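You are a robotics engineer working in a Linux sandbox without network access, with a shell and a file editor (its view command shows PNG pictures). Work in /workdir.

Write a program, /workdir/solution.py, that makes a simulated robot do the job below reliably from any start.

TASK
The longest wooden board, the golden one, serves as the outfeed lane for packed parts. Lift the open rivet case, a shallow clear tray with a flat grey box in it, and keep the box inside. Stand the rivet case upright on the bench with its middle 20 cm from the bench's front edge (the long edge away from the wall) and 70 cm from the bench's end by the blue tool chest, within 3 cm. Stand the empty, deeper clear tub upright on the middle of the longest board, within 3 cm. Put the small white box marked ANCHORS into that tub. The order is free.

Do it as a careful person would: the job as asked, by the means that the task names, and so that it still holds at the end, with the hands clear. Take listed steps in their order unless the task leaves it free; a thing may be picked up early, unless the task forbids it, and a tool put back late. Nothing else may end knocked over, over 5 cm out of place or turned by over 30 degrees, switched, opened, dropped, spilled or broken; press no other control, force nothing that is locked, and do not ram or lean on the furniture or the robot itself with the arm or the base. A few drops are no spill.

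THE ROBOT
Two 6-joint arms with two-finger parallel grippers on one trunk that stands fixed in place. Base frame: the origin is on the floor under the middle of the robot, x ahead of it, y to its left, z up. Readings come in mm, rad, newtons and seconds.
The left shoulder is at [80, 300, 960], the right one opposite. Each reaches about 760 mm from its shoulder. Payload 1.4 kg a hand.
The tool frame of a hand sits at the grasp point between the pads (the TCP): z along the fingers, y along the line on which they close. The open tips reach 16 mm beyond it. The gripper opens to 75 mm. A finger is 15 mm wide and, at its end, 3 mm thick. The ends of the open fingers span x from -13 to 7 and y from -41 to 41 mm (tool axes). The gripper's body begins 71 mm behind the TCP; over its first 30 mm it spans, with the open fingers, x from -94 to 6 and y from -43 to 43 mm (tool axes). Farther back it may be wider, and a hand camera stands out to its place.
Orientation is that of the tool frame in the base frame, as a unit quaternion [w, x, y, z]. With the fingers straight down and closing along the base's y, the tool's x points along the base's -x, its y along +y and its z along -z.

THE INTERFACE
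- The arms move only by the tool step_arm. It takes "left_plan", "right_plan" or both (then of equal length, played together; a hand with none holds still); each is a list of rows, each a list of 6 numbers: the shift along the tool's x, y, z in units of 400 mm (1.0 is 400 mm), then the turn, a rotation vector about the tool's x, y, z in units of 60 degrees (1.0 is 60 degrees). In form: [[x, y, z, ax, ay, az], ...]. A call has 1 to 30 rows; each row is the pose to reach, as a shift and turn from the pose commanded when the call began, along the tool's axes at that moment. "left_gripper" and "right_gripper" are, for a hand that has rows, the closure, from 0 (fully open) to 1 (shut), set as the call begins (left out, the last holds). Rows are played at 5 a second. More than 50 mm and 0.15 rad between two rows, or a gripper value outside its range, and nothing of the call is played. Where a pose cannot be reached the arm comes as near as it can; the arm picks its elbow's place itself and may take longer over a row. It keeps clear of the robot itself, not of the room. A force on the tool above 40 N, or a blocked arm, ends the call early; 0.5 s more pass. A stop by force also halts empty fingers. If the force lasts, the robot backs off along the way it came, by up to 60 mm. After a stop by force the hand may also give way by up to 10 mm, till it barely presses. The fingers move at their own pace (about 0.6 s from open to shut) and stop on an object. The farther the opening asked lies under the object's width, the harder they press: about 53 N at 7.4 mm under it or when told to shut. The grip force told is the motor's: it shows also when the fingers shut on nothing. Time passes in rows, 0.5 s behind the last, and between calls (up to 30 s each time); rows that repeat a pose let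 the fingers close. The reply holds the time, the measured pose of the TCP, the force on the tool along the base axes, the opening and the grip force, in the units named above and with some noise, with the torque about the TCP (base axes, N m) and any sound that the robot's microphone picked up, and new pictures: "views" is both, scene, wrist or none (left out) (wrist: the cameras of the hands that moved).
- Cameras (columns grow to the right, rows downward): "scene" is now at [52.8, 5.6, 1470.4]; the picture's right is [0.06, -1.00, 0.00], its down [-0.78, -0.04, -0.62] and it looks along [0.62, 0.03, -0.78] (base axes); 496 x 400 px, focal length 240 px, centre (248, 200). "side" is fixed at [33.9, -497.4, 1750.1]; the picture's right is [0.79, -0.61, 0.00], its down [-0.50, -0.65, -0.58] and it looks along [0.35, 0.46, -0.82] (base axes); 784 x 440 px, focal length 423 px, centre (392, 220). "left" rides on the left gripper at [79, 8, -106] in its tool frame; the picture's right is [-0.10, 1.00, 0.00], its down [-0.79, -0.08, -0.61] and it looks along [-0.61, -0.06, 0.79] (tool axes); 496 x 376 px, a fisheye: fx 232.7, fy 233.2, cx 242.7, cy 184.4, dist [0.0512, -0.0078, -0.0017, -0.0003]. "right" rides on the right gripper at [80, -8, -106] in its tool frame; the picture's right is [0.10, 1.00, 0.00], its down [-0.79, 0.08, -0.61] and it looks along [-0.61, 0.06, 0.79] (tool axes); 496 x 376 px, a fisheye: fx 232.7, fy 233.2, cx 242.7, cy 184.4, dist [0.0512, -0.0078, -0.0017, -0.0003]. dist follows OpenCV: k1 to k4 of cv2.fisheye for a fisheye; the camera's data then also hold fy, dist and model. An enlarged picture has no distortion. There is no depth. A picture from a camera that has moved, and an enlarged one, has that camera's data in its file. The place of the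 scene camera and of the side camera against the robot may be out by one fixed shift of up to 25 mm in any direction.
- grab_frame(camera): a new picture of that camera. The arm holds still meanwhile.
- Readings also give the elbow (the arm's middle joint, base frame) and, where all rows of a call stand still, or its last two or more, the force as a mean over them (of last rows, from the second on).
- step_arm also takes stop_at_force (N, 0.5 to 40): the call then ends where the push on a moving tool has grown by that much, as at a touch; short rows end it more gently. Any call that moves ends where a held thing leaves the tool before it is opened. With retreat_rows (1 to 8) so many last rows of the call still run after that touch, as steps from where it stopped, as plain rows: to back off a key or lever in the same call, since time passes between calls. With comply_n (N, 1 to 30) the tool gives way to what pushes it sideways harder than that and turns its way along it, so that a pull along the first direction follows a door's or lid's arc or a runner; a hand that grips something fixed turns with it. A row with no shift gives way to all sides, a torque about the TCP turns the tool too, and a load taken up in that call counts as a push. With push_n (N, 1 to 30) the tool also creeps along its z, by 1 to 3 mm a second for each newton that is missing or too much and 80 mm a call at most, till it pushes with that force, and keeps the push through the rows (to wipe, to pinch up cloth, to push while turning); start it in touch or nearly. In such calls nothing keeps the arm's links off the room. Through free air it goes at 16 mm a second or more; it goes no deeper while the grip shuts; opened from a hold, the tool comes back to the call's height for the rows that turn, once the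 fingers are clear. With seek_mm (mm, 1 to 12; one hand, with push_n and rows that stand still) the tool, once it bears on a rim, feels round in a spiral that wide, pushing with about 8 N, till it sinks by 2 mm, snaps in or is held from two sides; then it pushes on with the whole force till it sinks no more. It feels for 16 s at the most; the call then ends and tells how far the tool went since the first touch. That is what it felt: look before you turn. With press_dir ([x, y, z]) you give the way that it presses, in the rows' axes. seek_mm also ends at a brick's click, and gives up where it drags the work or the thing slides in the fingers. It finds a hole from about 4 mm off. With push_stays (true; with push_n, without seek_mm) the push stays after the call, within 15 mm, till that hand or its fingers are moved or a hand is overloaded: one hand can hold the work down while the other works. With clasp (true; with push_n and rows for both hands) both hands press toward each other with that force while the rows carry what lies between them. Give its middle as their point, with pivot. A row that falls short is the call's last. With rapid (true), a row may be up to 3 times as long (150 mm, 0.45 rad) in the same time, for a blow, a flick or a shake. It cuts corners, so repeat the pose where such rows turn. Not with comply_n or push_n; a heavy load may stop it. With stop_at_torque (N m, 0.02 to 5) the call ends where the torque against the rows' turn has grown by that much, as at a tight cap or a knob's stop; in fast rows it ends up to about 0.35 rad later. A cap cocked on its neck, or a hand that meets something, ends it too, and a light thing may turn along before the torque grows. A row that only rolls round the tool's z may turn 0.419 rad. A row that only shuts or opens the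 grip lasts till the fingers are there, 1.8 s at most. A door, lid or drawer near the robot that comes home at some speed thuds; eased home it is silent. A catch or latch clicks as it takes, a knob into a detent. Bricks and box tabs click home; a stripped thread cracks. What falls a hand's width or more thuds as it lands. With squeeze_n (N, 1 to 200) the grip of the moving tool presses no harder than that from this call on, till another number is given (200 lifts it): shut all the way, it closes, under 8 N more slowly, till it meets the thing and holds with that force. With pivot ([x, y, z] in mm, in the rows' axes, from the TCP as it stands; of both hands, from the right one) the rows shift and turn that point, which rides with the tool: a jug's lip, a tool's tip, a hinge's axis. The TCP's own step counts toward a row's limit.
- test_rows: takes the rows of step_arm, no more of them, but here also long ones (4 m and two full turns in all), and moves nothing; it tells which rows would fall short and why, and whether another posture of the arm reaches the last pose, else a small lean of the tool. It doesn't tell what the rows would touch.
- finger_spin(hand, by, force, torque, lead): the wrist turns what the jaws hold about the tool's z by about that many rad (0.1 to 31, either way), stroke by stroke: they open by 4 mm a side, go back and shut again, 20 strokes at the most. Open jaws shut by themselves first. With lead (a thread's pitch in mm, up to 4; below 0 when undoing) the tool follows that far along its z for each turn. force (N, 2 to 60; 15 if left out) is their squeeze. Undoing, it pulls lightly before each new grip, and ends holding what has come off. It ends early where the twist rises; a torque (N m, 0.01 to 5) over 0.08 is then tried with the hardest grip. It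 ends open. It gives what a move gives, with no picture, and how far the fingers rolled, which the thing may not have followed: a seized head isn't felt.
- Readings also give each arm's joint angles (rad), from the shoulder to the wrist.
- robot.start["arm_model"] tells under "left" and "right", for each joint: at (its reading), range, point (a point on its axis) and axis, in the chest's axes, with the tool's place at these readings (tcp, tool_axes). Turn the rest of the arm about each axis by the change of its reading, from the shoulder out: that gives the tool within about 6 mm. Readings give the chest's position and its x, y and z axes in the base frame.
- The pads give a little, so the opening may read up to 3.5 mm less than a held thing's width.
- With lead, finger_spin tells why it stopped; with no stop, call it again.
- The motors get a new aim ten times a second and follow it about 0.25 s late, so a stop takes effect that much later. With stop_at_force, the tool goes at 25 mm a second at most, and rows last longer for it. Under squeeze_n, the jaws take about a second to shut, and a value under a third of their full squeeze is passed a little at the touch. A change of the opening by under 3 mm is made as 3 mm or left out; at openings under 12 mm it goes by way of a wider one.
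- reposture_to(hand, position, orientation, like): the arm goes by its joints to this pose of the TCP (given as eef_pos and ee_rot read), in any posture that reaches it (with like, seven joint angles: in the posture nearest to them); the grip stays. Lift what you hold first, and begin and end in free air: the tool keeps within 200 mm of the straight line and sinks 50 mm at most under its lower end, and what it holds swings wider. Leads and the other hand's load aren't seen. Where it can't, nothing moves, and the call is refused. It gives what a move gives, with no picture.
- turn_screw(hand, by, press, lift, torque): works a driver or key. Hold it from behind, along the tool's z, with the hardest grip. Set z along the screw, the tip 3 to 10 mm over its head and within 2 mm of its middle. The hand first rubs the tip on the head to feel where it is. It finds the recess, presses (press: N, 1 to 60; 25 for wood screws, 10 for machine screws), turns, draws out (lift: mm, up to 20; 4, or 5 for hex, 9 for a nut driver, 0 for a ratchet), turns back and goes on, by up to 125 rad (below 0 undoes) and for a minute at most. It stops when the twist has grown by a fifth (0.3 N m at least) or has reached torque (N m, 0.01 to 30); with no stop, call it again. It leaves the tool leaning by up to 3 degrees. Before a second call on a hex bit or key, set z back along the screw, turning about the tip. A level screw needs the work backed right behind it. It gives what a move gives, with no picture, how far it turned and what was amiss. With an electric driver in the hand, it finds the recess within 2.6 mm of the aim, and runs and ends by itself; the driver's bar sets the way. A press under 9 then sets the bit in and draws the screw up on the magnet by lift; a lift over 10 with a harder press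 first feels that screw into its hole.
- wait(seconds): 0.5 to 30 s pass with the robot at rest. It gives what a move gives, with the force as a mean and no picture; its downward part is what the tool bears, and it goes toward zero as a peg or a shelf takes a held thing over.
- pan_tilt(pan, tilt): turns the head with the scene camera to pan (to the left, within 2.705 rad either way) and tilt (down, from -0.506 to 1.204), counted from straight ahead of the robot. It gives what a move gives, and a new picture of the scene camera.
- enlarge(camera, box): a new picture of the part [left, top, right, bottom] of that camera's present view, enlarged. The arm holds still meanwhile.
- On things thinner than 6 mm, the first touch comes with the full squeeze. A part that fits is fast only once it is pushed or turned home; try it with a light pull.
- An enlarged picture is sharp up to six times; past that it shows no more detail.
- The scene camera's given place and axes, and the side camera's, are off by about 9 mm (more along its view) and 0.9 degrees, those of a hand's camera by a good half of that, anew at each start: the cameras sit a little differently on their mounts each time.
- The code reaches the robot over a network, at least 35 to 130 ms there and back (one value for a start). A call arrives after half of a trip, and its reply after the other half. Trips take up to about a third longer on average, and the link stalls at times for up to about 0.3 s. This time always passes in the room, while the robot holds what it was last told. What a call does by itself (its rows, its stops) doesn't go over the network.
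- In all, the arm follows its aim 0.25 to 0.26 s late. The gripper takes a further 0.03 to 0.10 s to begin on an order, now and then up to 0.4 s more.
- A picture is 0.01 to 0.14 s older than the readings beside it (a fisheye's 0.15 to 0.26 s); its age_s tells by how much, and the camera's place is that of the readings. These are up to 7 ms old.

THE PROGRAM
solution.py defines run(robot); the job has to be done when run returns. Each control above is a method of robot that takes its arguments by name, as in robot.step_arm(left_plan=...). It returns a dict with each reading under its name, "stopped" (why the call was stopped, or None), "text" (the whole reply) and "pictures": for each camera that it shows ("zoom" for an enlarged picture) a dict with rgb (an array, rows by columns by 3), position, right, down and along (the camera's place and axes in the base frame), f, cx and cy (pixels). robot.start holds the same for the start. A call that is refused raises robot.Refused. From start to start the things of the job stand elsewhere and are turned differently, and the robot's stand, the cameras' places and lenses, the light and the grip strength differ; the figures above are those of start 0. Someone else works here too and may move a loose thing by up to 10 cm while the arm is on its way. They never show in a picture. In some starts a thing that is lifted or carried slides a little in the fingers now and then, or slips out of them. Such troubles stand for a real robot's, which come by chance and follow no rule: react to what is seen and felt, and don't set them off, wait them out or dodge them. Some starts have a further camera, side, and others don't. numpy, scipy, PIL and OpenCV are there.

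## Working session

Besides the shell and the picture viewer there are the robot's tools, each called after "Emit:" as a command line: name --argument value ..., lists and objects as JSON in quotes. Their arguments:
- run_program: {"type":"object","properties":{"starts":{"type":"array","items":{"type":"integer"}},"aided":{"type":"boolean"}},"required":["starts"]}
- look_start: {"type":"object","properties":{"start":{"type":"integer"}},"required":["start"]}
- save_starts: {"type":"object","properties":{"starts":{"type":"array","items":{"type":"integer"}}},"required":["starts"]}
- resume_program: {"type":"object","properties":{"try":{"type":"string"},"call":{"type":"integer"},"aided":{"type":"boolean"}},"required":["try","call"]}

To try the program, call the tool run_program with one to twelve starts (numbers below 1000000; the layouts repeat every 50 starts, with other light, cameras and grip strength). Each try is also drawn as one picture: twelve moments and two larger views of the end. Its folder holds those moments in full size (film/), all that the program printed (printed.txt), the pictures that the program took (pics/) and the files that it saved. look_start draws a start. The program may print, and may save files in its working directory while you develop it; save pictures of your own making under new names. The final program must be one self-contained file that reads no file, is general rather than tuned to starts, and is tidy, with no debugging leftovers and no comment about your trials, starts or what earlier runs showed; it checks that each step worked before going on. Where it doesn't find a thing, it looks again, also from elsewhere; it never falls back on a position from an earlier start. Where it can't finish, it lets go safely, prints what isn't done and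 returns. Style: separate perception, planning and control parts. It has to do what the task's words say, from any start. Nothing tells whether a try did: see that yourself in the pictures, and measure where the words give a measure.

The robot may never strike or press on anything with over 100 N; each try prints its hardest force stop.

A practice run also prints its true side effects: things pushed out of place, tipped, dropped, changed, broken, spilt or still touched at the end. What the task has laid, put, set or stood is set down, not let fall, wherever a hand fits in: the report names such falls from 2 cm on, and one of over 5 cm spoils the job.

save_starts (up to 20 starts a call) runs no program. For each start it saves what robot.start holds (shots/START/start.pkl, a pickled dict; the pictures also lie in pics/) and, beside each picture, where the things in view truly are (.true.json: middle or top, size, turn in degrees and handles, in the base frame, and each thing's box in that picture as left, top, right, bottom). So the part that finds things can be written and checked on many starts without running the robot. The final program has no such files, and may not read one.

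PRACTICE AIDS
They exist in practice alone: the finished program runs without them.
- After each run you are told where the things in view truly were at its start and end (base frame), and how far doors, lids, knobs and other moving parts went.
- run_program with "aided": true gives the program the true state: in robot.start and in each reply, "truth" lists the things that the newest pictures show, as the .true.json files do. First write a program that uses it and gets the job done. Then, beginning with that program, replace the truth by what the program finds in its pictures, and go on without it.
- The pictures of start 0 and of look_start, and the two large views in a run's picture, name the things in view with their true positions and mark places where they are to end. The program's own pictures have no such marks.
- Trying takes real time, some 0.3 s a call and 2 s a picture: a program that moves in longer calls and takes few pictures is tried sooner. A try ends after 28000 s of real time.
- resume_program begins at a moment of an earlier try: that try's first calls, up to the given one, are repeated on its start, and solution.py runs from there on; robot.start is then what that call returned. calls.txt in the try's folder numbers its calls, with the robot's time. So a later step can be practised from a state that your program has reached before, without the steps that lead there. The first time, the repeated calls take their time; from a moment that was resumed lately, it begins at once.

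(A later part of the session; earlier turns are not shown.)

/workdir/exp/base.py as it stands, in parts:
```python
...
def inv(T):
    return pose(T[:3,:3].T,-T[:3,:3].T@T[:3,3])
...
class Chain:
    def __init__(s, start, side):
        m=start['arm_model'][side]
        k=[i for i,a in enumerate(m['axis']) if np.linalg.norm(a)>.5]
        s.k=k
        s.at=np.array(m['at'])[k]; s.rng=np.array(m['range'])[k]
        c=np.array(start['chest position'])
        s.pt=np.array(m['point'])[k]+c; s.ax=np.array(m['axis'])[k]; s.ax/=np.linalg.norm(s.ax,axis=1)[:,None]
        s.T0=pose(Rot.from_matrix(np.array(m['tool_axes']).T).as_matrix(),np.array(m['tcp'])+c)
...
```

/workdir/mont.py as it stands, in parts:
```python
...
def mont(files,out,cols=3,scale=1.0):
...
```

```bash
cd /workdir; ls runs; cat runs/*start2/printed.txt | cut -c1-200 | head -120
```

```text
002_start1
003_start0
003_start2
left move cmd [ 302.3  300.4 1020. ] err [-0.2 -0.1 -2.1] [ 0.    0.34 -0.  ] None t 2.0 F [-2.6, 0.9, -4.2] w 75.0 
left move cmd [ 157.8  551.6 1080. ] err [-0.9 -2.4 -3.4] [-0.8   0.66 -0.09] None t 5.2 F [1.7, -0.1, 0.4] w 75.0 
right move cmd [ 303.  -298.1 1020. ] err [-0.3  0.  -2.5] [-0.12  0.34  0.  ] None t 7.2 F [-2.1, 0.4, -2.6] w 75.0 
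right move cmd [ 157.8 -551.6 1080. ] err [-0.8  0.8 -4. ] [ 0.9   0.67 -0.33] None t 10.4 F [1.2, 1.0, -2.0] w 75.0 
right move cmd [ 340. -300. 1100.] err [-1.5  0.2 -3.4] [-0.06  0.82  0.22] None t 16.3 F [-0.8, -0.8, -1.6] w 75.0 
right move cmd [ 470. -170. 1080.] err [-5.5 -1.7 -0.2] [0.02 1.04 0.36] None t 18.5 F [-4.1, -2.4, -2.8] w 75.0 
right move cmd [ 470. -170. 1030.] err [ 0.7  0.7 -4.8] [0.02 1.04 0.36] None t 20.0 F [4.6, 1.3, 1.9] w 75.0 
right move cmd [ 460. -170. 1020.] err [-1.6  0.5  0.9] [-0.04 -0.17  0.34] None t 21.6 F [-4.7, -0.2, -2.2] w 75.0 
right move cmd [ 460. -170. 1020.] err [ 0.   1.1 -4.1] [-0.47  0.61 -0.26] None t 23.9 F [4.7, 2.2, 2.0] w 75.0 
right move cmd [ 460. -170. 1020.] err [-1.2 -0.9  1.7] [ 0.21 -0.04  0.37] None t 27.4 F [-4.9, -3.9, -4.0] w 75.0 
right move cmd [ 545. -170. 1040.] err [-0.1  1.9 -4.7] [-0.28  0.63 -0.23] None t 30.2 F [3.4, 1.7, 1.9] w 75.0 
right move cmd [ 545. -120. 1020.] err [-0.5 -0.2  5.9] [ 0.17 -0.18  0.19] None t 31.6 F [0.8, 0.9, 1.7] w 75.0 
right move cmd [ 545. -120. 1020.] err [-0.1  1.1  5.3] [-0.21 -0.75  0.29] None t 33.1 F [-0.9, -0.2, -0.9] w 75.0 
right move cmd [ 490. -120. 1060.] err [ 0.5  2.2 -4.8] [-0.12  0.31 -0.26] None t 35.0 F [0.8, -0.3, -1.7] w 75.0 
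right move cmd [ 470. -170. 1080.] err [ 2.9  3.9 -2.6] [ 0.15 -0.27  0.75] None t 36.9 F [4.6, 0.9, 2.3] w 75.0 
right move cmd [ 470. -170. 1080.] err [ 2.3  2.8 -3.1] [ 0.02 -0.16  0.36] None t 39.1 F [3.6, 0.8, 1.2] w 30.2 
right move cmd [ 470. -170. 1080.] err [ 1.7  2.5 -3.5] [ 0.02 -0.02  0.36] None t 40.9 F [1.4, 0.6, 0.7] w 0.0 
right move cmd [ 470. -170. 1080.] err [ 1.1  2.1 -3.7] [-0.06  0.2   0.22] None t 43.2 F [2.4, 1.6, 2.8] w 74.3 
right step cmd [ 470. -169. 1080.] err [ 1.   1.3 -3.6] [-0.06  0.2   0.22] None t 44.4 F [2.1, 0.8, 1.5] w 74.3 
right step cmd [ 470. -168. 1080.] err [ 0.7  1.1 -3.5] [-0.06  0.2   0.22] None t 45.6 F [1.7, 1.3, 0.3] w 74.3 
right step cmd [ 470. -167. 1080.] err [ 0.7  0.5 -3.4] [0.02 0.2  0.36] None t 46.8 F [-2.0, -1.1, -1.8] w 74.3 
right step cmd [ 470. -166. 1080.] err [ 0.7  0.  -3.2] [-0.03  0.09  0.11] None t 47.9 F [-2.3, -1.4, -3.6] w 74.3 
right step cmd [ 470. -164. 1080.] err [ 0.4 -1.2  1. ] [ 0.22 -0.27  0.06] None t 49.1 F [-0.2, -0.4, -0.5] w 74.3 
right step cmd [ 470. -162. 1080.] err [ 0.  -1.8  0.8] [ 0.22 -0.27  0.06] None t 50.3 F [-3.6, -2.2, -3.9] w 74.3 
right step cmd [ 470. -163. 1080.] err [ 0.  -0.8  0.8] [ 0.22 -0.27  0.06] None t 51.5 F [-3.1, -1.6, -2.4] w 74.3 
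right step cmd [ 470. -164. 1080.] err [ 0.1 -0.1  0.8] [ 0.22 -0.27  0.06] None t 52.7 F [-3.2, -2.0, -1.1] w 74.3 
right step cmd [ 470. -165. 1080.] err [0.4 0.5 1.1] [ 0.11 -0.27  0.03] None t 53.9 F [-3.5, -1.7, -1.9] w 74.3 
right step cmd [ 470. -166. 1080.] err [0.4 1.  1. ] [ 0.11 -0.27  0.03] None t 55.0 F [1.2, -0.7, 0.5] w 74.3 
right step cmd [ 470. -168. 1080.] err [0.6 2.  0.7] [ 0.03 -0.27 -0.11] None t 56.3 F [2.5, 1.3, 2.2] w 74.3 
right step cmd [ 470. -170. 1080.] err [ 0.7  2.2 -0.3] [ 0.03 -0.02 -0.11] None t 57.5 F [2.4, 2.0, 3.0] w 74.3 
right step cmd [ 470. -170. 1081.] err [ 0.6  2.2 -1.2] [ 0.03 -0.02 -0.11] None t 58.7 F [0.3, -0.3, 0.3] w 74.3 
right step cmd [ 470. -170. 1082.] err [ 0.5  1.4 -2. ] [-0.08  0.09 -0.14] None t 59.8 F [-3.0, -1.3, -3.2] w 74.3 
right step cmd [ 470. -170. 1083.] err [ 0.   1.3 -1.4] [-0.08 -0.02 -0.14] None t 61.0 F [-3.2, -0.5, -4.0] w 74.3 
right step cmd [ 470. -170. 1084.] err [ 0.2  1.3 -1.1] [ 0.03 -0.02 -0.11] None t 62.2 F [-3.5, -1.0, -3.5] w 74.3 
right step cmd [ 470. -170. 1086.] err [-0.6  0.9  0. ] [ 0.03 -0.16 -0.11] None t 63.4 F [-5.1, -0.3, -3.7] w 74.3 
right step cmd [ 470. -170. 1088.] err [-0.7  0.7  0.6] [ 0.06 -0.38 -0.22] None t 64.6 F [-4.0, -1.4, -3.5] w 74.3 
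right step cmd [ 470. -170. 1087.] err [-0.7  0.7  1.6] [ 0.06 -0.38 -0.22] None t 65.8 F [-4.6, -0.6, -4.0] w 74.3 
right step cmd [ 470. -170. 1086.] err [-0.7  0.6  2.5] [ 0.06 -0.38 -0.22] None t 67.0 F [-0.1, 0.8, 1.0] w 74.3 
right step cmd [ 470. -170. 1085.] err [-0.7  0.6  3.4] [ 0.06 -0.38 -0.22] None t 68.2 F [0.1, 0.3, 0.6] w 74.3 
right step cmd [ 470. -170. 1084.] err [-1.2  0.5  2.4] [ 0.03 -0.13 -0.11] None t 69.3 F [1.8, 1.2, 2.0] w 74.3 
right step cmd [ 470. -170. 1082.] err [-0.6  0.8  0.1] [-0.08  0.2  -0.14] None t 70.5 F [1.3, 1.4, 2.6] w 74.3 
right step cmd [ 470. -170. 1080.] err [-0.6  0.7 -2.3] [-0.19  0.46 -0.17] None t 71.7 F [2.6, 1.5, 2.2] w 74.3 
right step cmd [ 471. -170. 1080.] err [-1.5  0.7 -2.2] [-0.19  0.46 -0.17] None t 72.9 F [-1.1, 0.9, -1.0] w 74.3 
right step cmd [ 472. -170. 1080.] err [-1.9  0.7 -0.6] [-0.22  0.34 -0.06] None t 74.1 F [-3.7, -0.2, -3.1] w 74.3 
right step cmd [ 473. -170. 1080.] err [-2.2  0.9  0.8] [-0.08  0.09 -0.14] None t 75.3 F [-4.1, -0.4, -3.3] w 74.3 
right step cmd [ 474. -170. 1080.] err [-2.3  0.1  0.8] [-0.08  0.09 -0.14] None t 76.5 F [-4.8, -1.8, -3.6] w 74.3 
right step cmd [ 476. -170. 1080.] err [-1.7  0.9  1.2] [ 0.03 -0.13 -0.11] None t 77.7 F [-5.0, -0.4, -4.0] w 74.3 
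right step cmd [ 478. -170. 1080.] err [-0.7  0.7  1.9] [ 0.03 -0.38 -0.11] None t 78.9 F [-4.2, -1.1, -3.9] w 74.3 
right step cmd [ 477. -170. 1080.] err [0.2 0.6 1.9] [ 0.03 -0.38 -0.11] None t 80.1 F [-2.1, 0.2, -1.1] w 74.3 
right step cmd [ 476. -170. 1080.] err [1.  0.9 1.8] [ 0.14 -0.38 -0.08] None t 81.3 F [0.8, 0.8, 1.3] w 74.3 
right step cmd [ 475. -170. 1080.] err [ 1.3  0.5 -0.1] [-0.08 -0.02 -0.14] None t 82.5 F [2.4, 1.2, 2.5] w 74.3 
right step cmd [ 474. -170. 1080.] err [ 1.4  0.7 -2. ] [-0.22  0.34 -0.06] None t 83.7 F [3.4, 0.9, 2.4] w 74.3 
right step cmd [ 472. -170. 1080.] err [ 1.5  0.1 -3.9] [-0.22  0.68 -0.06] None t 84.8 F [4.7, 1.2, 2.7] w 74.3 
right step cmd [ 470. -170. 1080.] err [ 1.1 -0.5 -3.2] [-0.36  0.68  0.02] None t 86.0 F [4.9, 2.9, 2.8] w 74.3 
right move cmd [ 340. -300. 1100.] err [3.5 1.6 0.9] [-0.08 -0.38 -0.14] None t 88.2 F [2.0, 0.9, 2.2] w 74.3 
right move cmd [ 400.  -60. 1150.] err [-0.7 -2.3  2. ] [-0.39  0.1  -0.48] None t 92.0 F [0.6, -0.6, 1.5] w 74.3 
right move cmd [ 400.  -60. 1150.] err [-2.2  0.3 -1.2] [-0.26 -0.08  0.06] None t 95.0 F [-4.4, -0.3, -1.5] w 74.3 
right move cmd [ 400.  -60. 1150.] err [ 1.8 -0.6 -1.2] [ 0.03  0.4  -0.08] None t 99.8 F [2.4, -0.9, 1.3] w 74.3 
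right move cmd [ 430.  -60. 1150.] err [-0.2 -1.2 -0.8] [-0.42  0.11  0.55] None t 104.8 F [0.9, -0.3, 0.4] w 74.3 
right move cmd [ 340. -300. 1100.] err [ 1.8  1.3 -3.1] [-0.19  0.57 -0.17] None t 107.8 F [-0.4, 1.0, -1.9] w 74.3 
right move cmd [ 157.8 -551.6 1080. ] err [1.  0.5 1.7] [-0.58 -0.08  0.19] None t 111.0 F [1.6, 2.0, -0.3] w 74.3 
left move cmd [ 340.  300. 1100.] err [-1.8 -1.5 -3.7] [-0.13  0.93 -0.39] None t 114.1 F [1.0, 0.2, -1.9] w 75.0 
left move cmd [ 470.  120. 1080.] err [-1.1 -0.2  3.2] [-0.19 -0.02 -0.17] None t 116.7 F [-3.4, 2.9, -3.1] w 75.0 
left move cmd [ 470.  120. 1030.] err [ 0.8 -1.3 -2.6] [ 0.17  0.57 -0.19] None t 118.2 F [5.0, -2.3, 2.4] w 75.0 
left move cmd [ 460.  120. 1020.] err [-1.  -0.   2.2] [ 0.03 -0.29 -0.23] None t 119.9 F [-2.1, -0.3, -0.7] w 75.0 
IK fail [ 460.  120. 1020.] 34.707580712989234
left move cmd [ 460.  120. 1020.] err [-0.2 -1.2 -4.7] [0.47 0.61 0.26] None t 122.2 F [3.9, -2.8, 1.9] w 75.0 
left move cmd [ 545.  120. 1040.] err [-0.1 -1.2 -5.3] [ 0.21  1.04 -0.53] None t 124.7 F [5.8, -3.4, 2.7] w 75.0 
left move cmd [ 545.  170. 1020.] err [-0.6 -0.3 -4.8] [0.11 0.59 0.04] None t 126.2 F [-2.4, 2.3, -2.3] w 75.0 
left move cmd [ 545.  170. 1020.] err [-1.2  0.2  2.3] [ 0.36 -0.64 -0.37] None t 127.6 F [-6.2, 1.3, -2.5] w 75.0 
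left move cmd [ 490.  170. 1060.] err [ 1.6 -1.4 -6.6] [0.41 0.84 0.06] None t 129.6 F [0.1, -0.7, -2.2] w 75.0 
left move cmd [ 470.  120. 1080.] err [0.1 1.  2.3] [-0.52 -0.38 -0.26] None t 131.4 F [-4.3, 3.7, -3.7] w 75.0 
left move cmd [ 470.  120. 1080.] err [-0.2  0.9  1.8] [-0.36 -0.13  0.02] None t 133.6 F [-3.1, 2.0, -2.7] w 29.8 
left move cmd [ 470.  120. 1080.] err [-0.2  1.   1.8] [-0.36 -0.27  0.02] None t 135.4 F [-0.2, 0.7, 1.1] w 0.0 
left move cmd [ 470.  120. 1080.] err [-0.2  0.8  1.5] [-0.36 -0.27  0.02] None t 137.7 F [1.0, -0.2, 1.5] w 75.0 
left step cmd [ 470.  121. 1080.] err [-0.2 -0.2  1.5] [-0.36 -0.27  0.02] None t 138.9 F [0.4, 0.8, 1.4] w 75.0 
left step cmd [ 470.  122. 1080.] err [ 0.  -0.8  1.4] [-0.36 -0.13  0.02] None t 140.1 F [1.3, 0.9, 1.8] w 75.0 
left step cmd [ 470.  123. 1080.] err [-0.3 -0.8 -0.5] [-0.14  0.2   0.08] None t 141.3 F [2.4, -1.4, 3.0] w 75.0 
left step cmd [ 470.  124. 1080.] err [-0.4 -1.3 -1.9] [0.   0.45 0.  ] None t 142.5 F [2.4, -2.0, 3.1] w 75.0 
left step cmd [ 470.  126. 1080.] err [-0.4 -2.4 -3.6] [0.11 0.57 0.03] None t 143.6 F [3.6, -3.8, 3.1] w 75.0 
left step cmd [ 470.  128. 1080.] err [ 0.2 -2.1 -4.9] [ 0.36  0.57 -0.02] None t 144.8 F [5.0, -3.4, 3.8] w 75.0 
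left step cmd [ 470.  127. 1080.] err [ 0.1 -1.4 -4.8] [ 0.36  0.57 -0.02] None t 146.0 F [2.0, -1.6, 2.2] w 75.0 
left step cmd [ 470.  126. 1080.] err [ 0.  -1.2 -4.6] [ 0.36  0.57 -0.02] None t 147.2 F [-0.7, -0.2, -1.6] w 75.0 
left step cmd [ 470.  125. 1080.] err [-0.1 -0.3 -4.6] [ 0.39  0.57 -0.13] None t 148.4 F [0.6, -1.4, 0.4] w 75.0 
left step cmd [ 470.  124. 1080.] err [-0.3 -0.  -4.8] [ 0.39  0.57 -0.13] None t 149.6 F [-0.8, -0.3, -1.8] w 75.0 
left step cmd [ 470.  122. 1080.] err [-0.2  0.9 -3.5] [ 0.17  0.45 -0.19] None t 150.8 F [-2.1, 3.2, -3.2] w 75.0 
left step cmd [ 470.  120. 1080.] err [0.2 0.9 1.5] [-0.19 -0.27 -0.17] None t 151.9 F [-4.6, 1.9, -3.7] w 75.0 
left step cmd [ 470.  120. 1081.] err [0.4 0.7 1.2] [-0.27 -0.38 -0.31] None t 153.1 F [-4.1, 2.8, -3.8] w 75.0 
left step cmd [ 470.  120. 1082.] err [0.3 0.6 1.6] [-0.27 -0.27 -0.31] None t 154.3 F [-3.8, 3.7, -4.1] w 75.0 
left step cmd [ 470.  120. 1083.] err [0.3 0.4 1.4] [-0.27 -0.27 -0.31] None t 155.5 F [-4.9, 2.5, -4.4] w 75.0 
left step cmd [ 470.  120. 1084.] err [0.1 1.  1.7] [-0.27 -0.38 -0.31] None t 156.7 F [-4.8, 3.3, -3.6] w 75.0 
left step cmd [ 470.  120. 1086.] err [-0.1  0.6  1.7] [-0.19 -0.27 -0.17] None t 157.9 F [-5.1, 2.4, -4.5] w 75.0 
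left step cmd [ 470.  120. 1088.] err [-0.2  0.1  2.2] [-0.19 -0.38 -0.17] None t 159.1 F [-4.1, 3.4, -3.9] w 75.0 
left step cmd [ 470.  120. 1087.] err [-0.3  0.2  3.2] [-0.19 -0.38 -0.17] None t 160.2 F [0.3, 0.6, 1.3] w 75.0 
left step cmd [ 470.  120. 1086.] err [-0.4  0.3  3.5] [-0.27 -0.27 -0.31] None t 161.4 F [0.7, 0.2, 2.3] w 75.0 
left step cmd [ 470.  120. 1085.] err [-0.5  0.7  1.5] [-0.08  0.09 -0.14] None t 162.6 F [1.5, -0.3, 0.9] w 75.0 
left step cmd [ 470.  120. 1084.] err [ 0.1  0.6 -1.1] [ 0.03  0.34 -0.11] None t 163.8 F [3.1, -1.9, 2.2] w 75.0 
left step cmd [ 470.  120. 1082.] err [ 0.6  0.2 -3.4] [ 0.17  0.57 -0.19] None t 165.0 F [4.7, -2.6, 2.3] w 75.0 
left step cmd [ 470.  120. 1080.] err [ 0.7 -0.1 -3.7] [ 0.28  0.82 -0.16] None t 166.2 F [4.9, -2.1, 4.1] w 75.0 
left step cmd [ 471.  120. 1080.] err [-0.2 -0.  -3.7] [ 0.28  0.82 -0.16] None t 167.4 F [3.2, -0.7, 1.8] w 75.0 
left step cmd [ 472.  120. 1080.] err [-0.6 -0.3 -2.5] [ 0.17  0.57 -0.19] None t 168.6 F [-2.2, 1.1, -1.5] w 75.0 
left step cmd [ 473.  120. 1080.] err [-1.3  0.1 -2.4] [ 0.14  0.57 -0.08] None t 169.7 F [-0.6, -0.2, -0.9] w 75.0 
left step cmd [ 474.  120. 1080.] err [-1.8 -0.  -0.8] [ 0.14  0.34 -0.08] None t 170.9 F [-3.9, 2.2, -3.7] w 75.0 
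left step cmd [ 476.  120. 1080.] err [-1.1 -0.7  1.8] [-0.11 -0.27 -0.03] None t 172.1 F [-4.1, 2.6, -3.1] w 75.0 
left step cmd [ 478.  120. 1080.] err [-1.  -1.3  1.8] [-0.25 -0.38  0.05] None t 173.3 F [-4.9, 2.8, -4.6] w 75.0 
left step cmd [ 477.  120. 1080.] err [-0.2 -1.6  1.8] [-0.22 -0.38 -0.06] None t 174.5 F [-0.8, 1.0, -1.8] w 75.0 
left step cmd [ 476.  120. 1080.] err [ 0.8 -1.6  1.8] [-0.22 -0.38 -0.06] None t 175.7 F [-2.3, 0.7, -1.4] w 75.0 
left step cmd [ 475.  120. 1080.] err [ 0.6 -1.2 -0.3] [-0.11 -0.02 -0.03] None t 176.9 F [2.3, -2.0, 2.9] w 75.0 
left step cmd [ 474.  120. 1080.] err [ 0.6 -0.8 -3.9] [ 0.14  0.57 -0.08] None t 178.1 F [3.5, -2.5, 2.4] w 75.0 
left step cmd [ 472.  120. 1080.] err [ 0.7 -1.  -4.9] [ 0.39  0.82 -0.13] None t 179.3 F [4.0, -2.1, 3.3] w 75.0 
left step cmd [ 470.  120. 1080.] err [ 0.7 -0.3 -4.6] [ 0.28  0.82 -0.16] None t 180.4 F [5.7, -3.5, 2.8] w 75.0 
left move cmd [ 340.  300. 1100.] err [ 0.4 -1.2  1. ] [0.22 0.34 0.06] None t 183.1 F [1.5, -0.6, 3.0] w 75.0 
left move cmd [ 340.  300. 1100.] err [ 0.4 -1.2  1. ] [0.22 0.34 0.06] None t 184.3 F [3.1, -2.0, 3.5] w 75.0 
left move cmd [ 157.8  551.6 1080. ] err [ 0.7 -0.3  2.1] [0.59 0.   0.16] None t 187.4 F [1.1, -0.1, 1.7] w 75.0 
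```

```bash
cd /workdir && cat > lg.py <<'E'
import pickle,cv2,numpy as np
def load(d): return pickle.load(open(f'runs/{d}/log.pkl','rb'))
def bgr(e,c='zoom'): return np.ascontiguousarray(e[3]['pictures'][c]['rgb'][...,::-1])
E
python3 -c "
from lg import *;from mont import mont
L=load('003_start2')
mont([bgr(e) for e in L if e[0] in('tile','end')],'view/a.png',4,.8)
mont([bgr(e) for e in L if e[0] in('wide',)][:12],'view/b.png',4,.8)
mont([bgr(e) for e in L if e[0].startswith('fing') and e[1]=='right' or e[0]=='hand'],'view/c.png',4,.8)
for e in L:
  if e[0] in ('wide','fing_open'): z=e[3]['pictures']['zoom'];print(e[0],z['rgb'].shape,z['f'],z['cx'],z['cy']);break
"
```

```text
wide (496, 496, 3) 213.3 247.1 297.3
```

View /workdir/view/a.png

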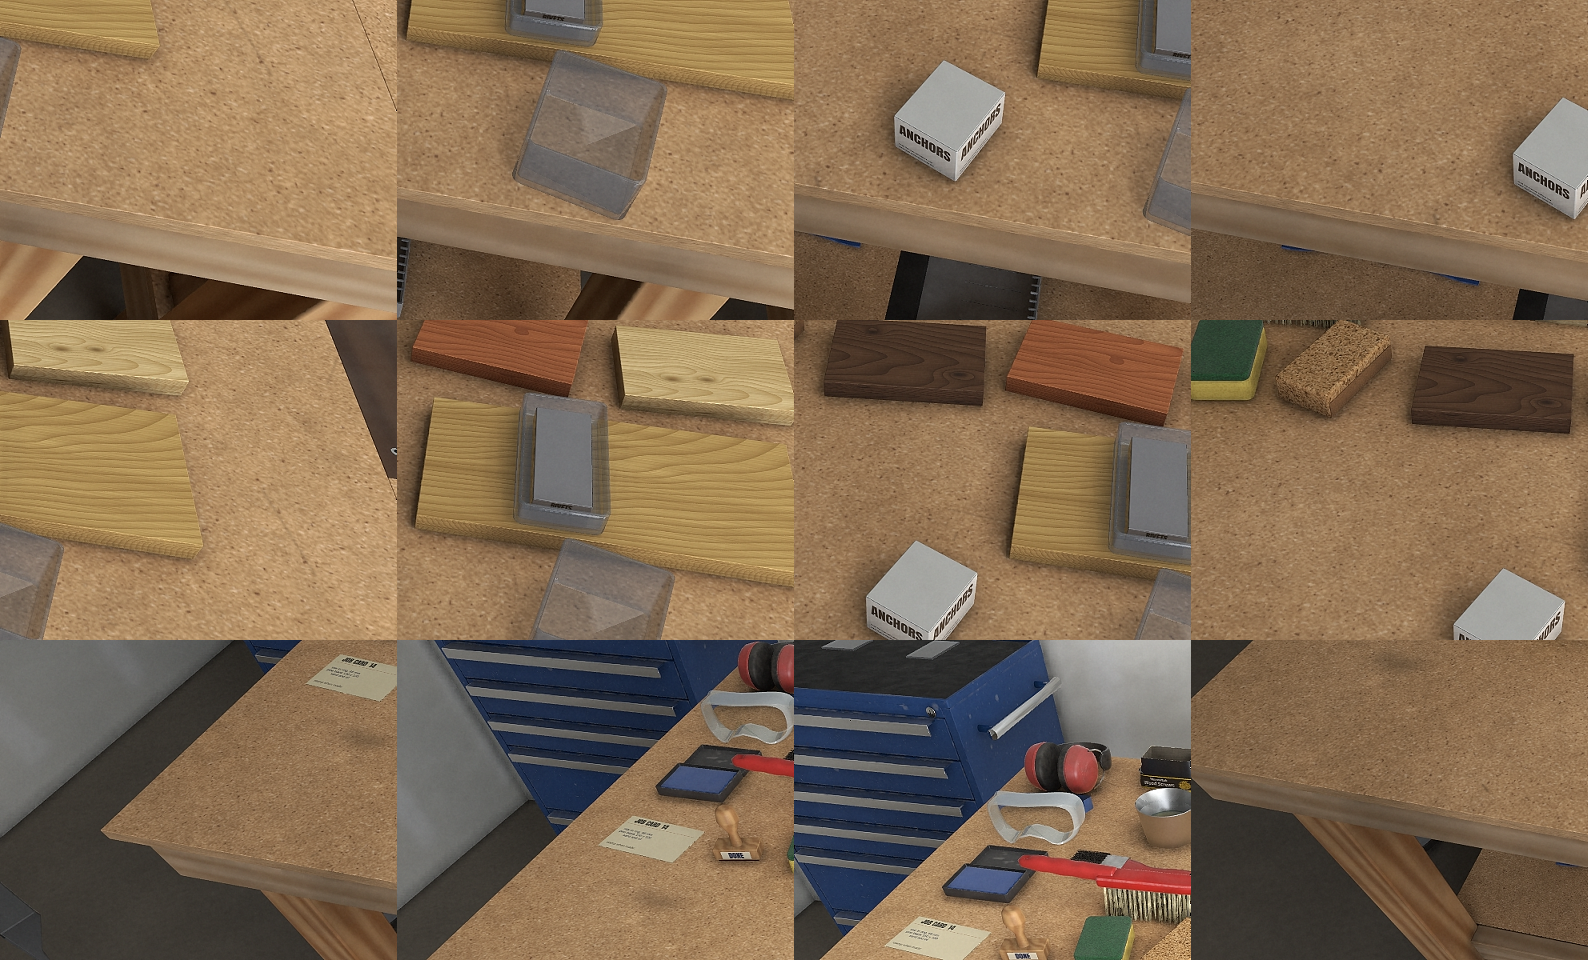

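View /workdir/view/b.png

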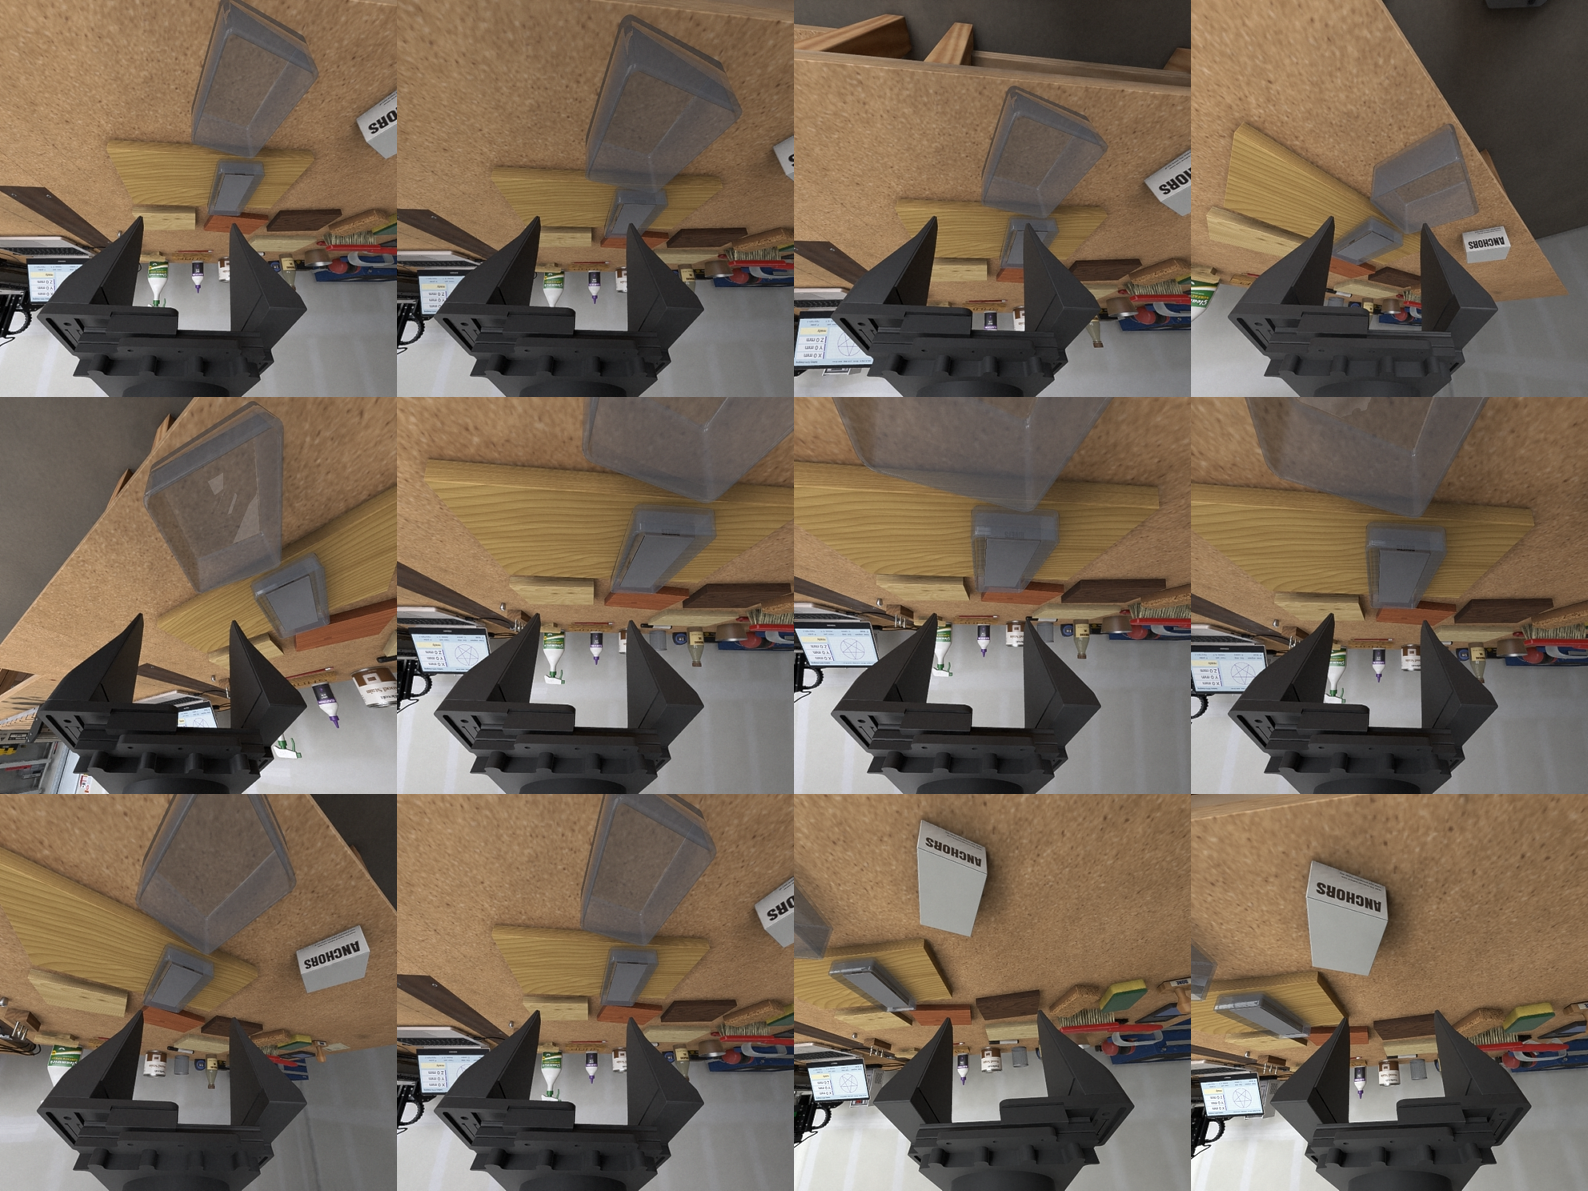

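View /workdir/view/c.png

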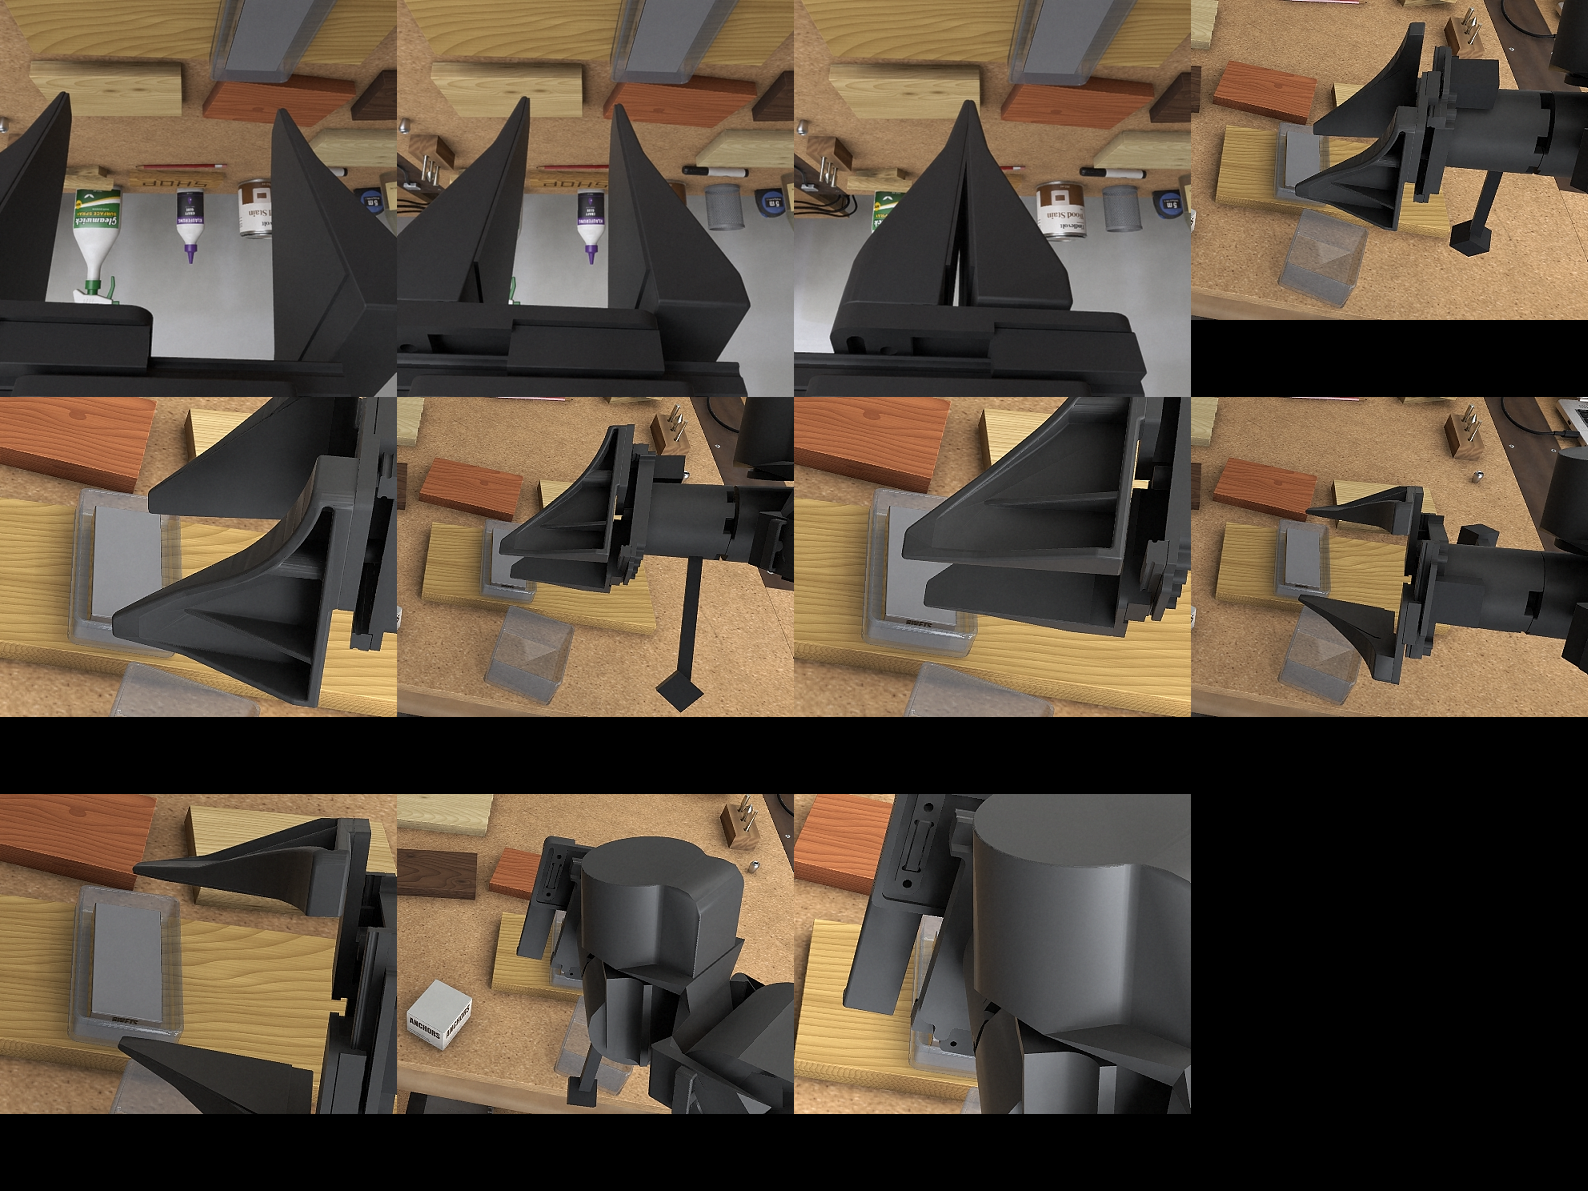

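```bash
cd /workdir && mkdir -p src && cat > src/a_head.py <<'E'
import itertools
from dataclasses import dataclass, replace

import cv2
import numpy as np
from scipy.optimize import least_squares
from scipy.spatial.transform import Rotation

# ============================================================================
# Geometry (mm, rad; poses are 4 x 4 matrices)
# ============================================================================


def turn(vector):
    return cv2.Rodrigues(np.asarray(vector, float))[0]


def turn_vector(matrix):
    return Rotation.from_matrix(matrix[:3, :3]).as_rotvec()


def make_pose(rotation=None, position=(0, 0, 0)):
    pose = np.eye(4)
    if rotation is not None:
        pose[:3, :3] = rotation
    pose[:3, 3] = position
    return pose


def flat_pose(x, y, z, yaw):
    return make_pose(turn([0, 0, yaw]), (x, y, z))


def inverse(pose):
    return make_pose(pose[:3, :3].T, -pose[:3, :3].T @ pose[:3, 3])


def apply(pose, points):
    return np.asarray(points, float) @ pose[:3, :3].T + pose[:3, 3]


def shifted(pose, shift):
    return make_pose(pose[:3, :3], pose[:3, 3] + shift)


def nudged(pose, step):
    """The pose shifted by step[:3] and turned about its own origin by step[3:]."""
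    return make_pose(turn(step[3:]) @ pose[:3, :3], pose[:3, 3] + step[:3])


def difference(target, pose):
    """The step that nudges pose onto target."""
    return np.r_[target[:3, 3] - pose[:3, 3], turn_vector(target[:3, :3] @ pose[:3, :3].T)]


def yaw_of(pose):
    return np.arctan2(pose[1, 0], pose[0, 0])


def norm(vector):
    return float(np.linalg.norm(vector))


@dataclass(frozen=True)
class Shape:
    """An upright prism; its frame sits in the middle of its foot, x along its length."""
    name: str
    length: float
    width: float
    height: float
    radius: float = 0.0
    wall: float = 0.0

    def outline(self):
        half = np.array([self.length, self.width]) / 2 - self.radius
        arc = np.linspace(0, np.pi / 2, 3) if self.radius else [0.0]
        return np.array([half * sign + self.radius * np.array([np.cos(k * np.pi / 2 + a), np.sin(k * np.pi / 2 + a)])
                         for k, sign in enumerate([(1, 1), (-1, 1), (-1, -1), (1, -1)]) for a in arc])

    def vertices(self):
        return np.array([[x, y, z] for z in (0, self.height) for x, y in self.outline()])


BOARD = Shape("board", 300, 140, 18)
CASE = Shape("rivet case", 130, 70, 25, 4, 3)
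RIVETS = Shape("box of rivets", 106, 46, 16)
TUB = Shape("tub", 90, 80, 52, 4, 3)
BOX = Shape("box of anchors", 66, 56, 40)
E
cat > src/b_view.py <<'E'


# ============================================================================
# Perception
# ============================================================================


@dataclass
class View:
    """A pinhole picture and the pose of its camera (x right, y down, z along)."""
    rgb: np.ndarray
    pose: np.ndarray
    f: float
    centre: np.ndarray
    valid: np.ndarray

    @staticmethod
    def of(picture):
        axes = np.array([picture["right"], picture["down"], picture["along"]], float).T
        rgb = np.ascontiguousarray(picture["rgb"])
        return View(rgb, make_pose(Rotation.from_matrix(axes).as_matrix(), picture["position"]), picture["f"],
                    np.array([picture["cx"], picture["cy"]]) - 0.5, np.ones(rgb.shape[:2], np.uint8))

    @property
    def size(self):
        return self.rgb.shape[1::-1]

    @property
    def lens(self):
        return np.array([[self.f, 0, self.centre[0]], [0, self.f, self.centre[1]], [0, 0, 1]])

    def project(self, points):
        local = apply(inverse(self.pose), points)
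        return local[..., :2] / np.maximum(local[..., 2:], 1.0) * self.f + self.centre

    def rays(self, pixels):
        flat = (np.asarray(pixels, float) - self.centre) / self.f
        return np.concatenate([flat, np.ones_like(flat[..., :1])], -1) @ self.pose[:3, :3].T

    def on_plane(self, pixels, z):
        rays = self.rays(pixels)
        return self.pose[:3, 3] + rays * (z - self.pose[2, 3]) / np.minimum(rays[..., 2:], -1e-3)


def sample(image, pixels):
    pixels = np.asarray(pixels, np.float32)
    flat = pixels.reshape(-1, pixels.shape[-2], 2)
    values = cv2.remap(image, flat, None, cv2.INTER_LINEAR, borderMode=cv2.BORDER_CONSTANT)
    return values.reshape(pixels.shape[:-1] + image.shape[2:])


def blur(image, sigma):
    return cv2.GaussianBlur(image, (0, 0), sigma)


def stitch(tiles):
    """One view from enlarged pictures that share their camera's place."""
    f = float(np.median([tile.f for tile in tiles]))
    whole = replace(tiles[0], f=f, centre=np.zeros(2))
    corners = np.vstack([whole.project(tile.pose[:3, 3] + 500 * tile.rays([(0, 0), tile.size])) for tile in tiles])
    whole.centre = -np.floor(corners.min(0))
    width, height = np.ceil(corners.max(0) + whole.centre).astype(int)
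    total, weight = np.zeros((height, width, 3), np.float32), np.zeros((height, width), np.float32)
    for tile in tiles:
        warp = whole.lens @ whole.pose[:3, :3].T @ tile.pose[:3, :3] @ np.linalg.inv(tile.lens)
        inner = cv2.distanceTransform(np.pad(tile.valid[1:-1, 1:-1], 1), cv2.DIST_L2, 3)
        share = cv2.warpPerspective(inner ** 2, warp, (width, height))
        total += share[..., None] * cv2.warpPerspective(tile.rgb, warp, (width, height), flags=cv2.INTER_CUBIC,
                                                        borderMode=cv2.BORDER_REPLICATE)
        weight += share
    whole.rgb = (total / np.maximum(weight, 1e-6)[..., None] + 0.5).astype(np.uint8)
    whole.valid = (weight > 0.5).astype(np.uint8)
    return whole
E
cat > dev.py <<'E'
import glob,os,sys
def load_src(g):
    for f in sorted(glob.glob('/workdir/src/*.py')):
        exec(compile(open(f).read(),f,'exec'),g)
E
cat > t1.py <<'E'
from lg import *;from mont import mont
import dev;dev.load_src(globals())
out=[]
for d in ('003_start2','003_start0'):
    L=load(d)
    V=stitch([View.of(e[3]['pictures']['zoom']) for e in L if e[0]=='tile'])
    print(V.size,V.f)
    im=np.log(blur(V.rgb.astype(np.float32),1)+8)
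    a=im[...,1]-im[...,0];b=im[...,2]-im[...,1]
    out+=[V.rgb[...,::-1].copy(),cv2.applyColorMap(np.clip((a+.5)*400,0,255).astype(np.uint8),cv2.COLORMAP_TURBO),cv2.applyColorMap(np.clip((b+.8)*270,0,255).astype(np.uint8),cv2.COLORMAP_TURBO)]
mont([out[i] for i in (0,3,1,4,2,5)],'view/a.png',2,.55)
E
python3 t1.py
```

```text
(1381, 737) 1125.9
(1440, 777) 1191.8
```

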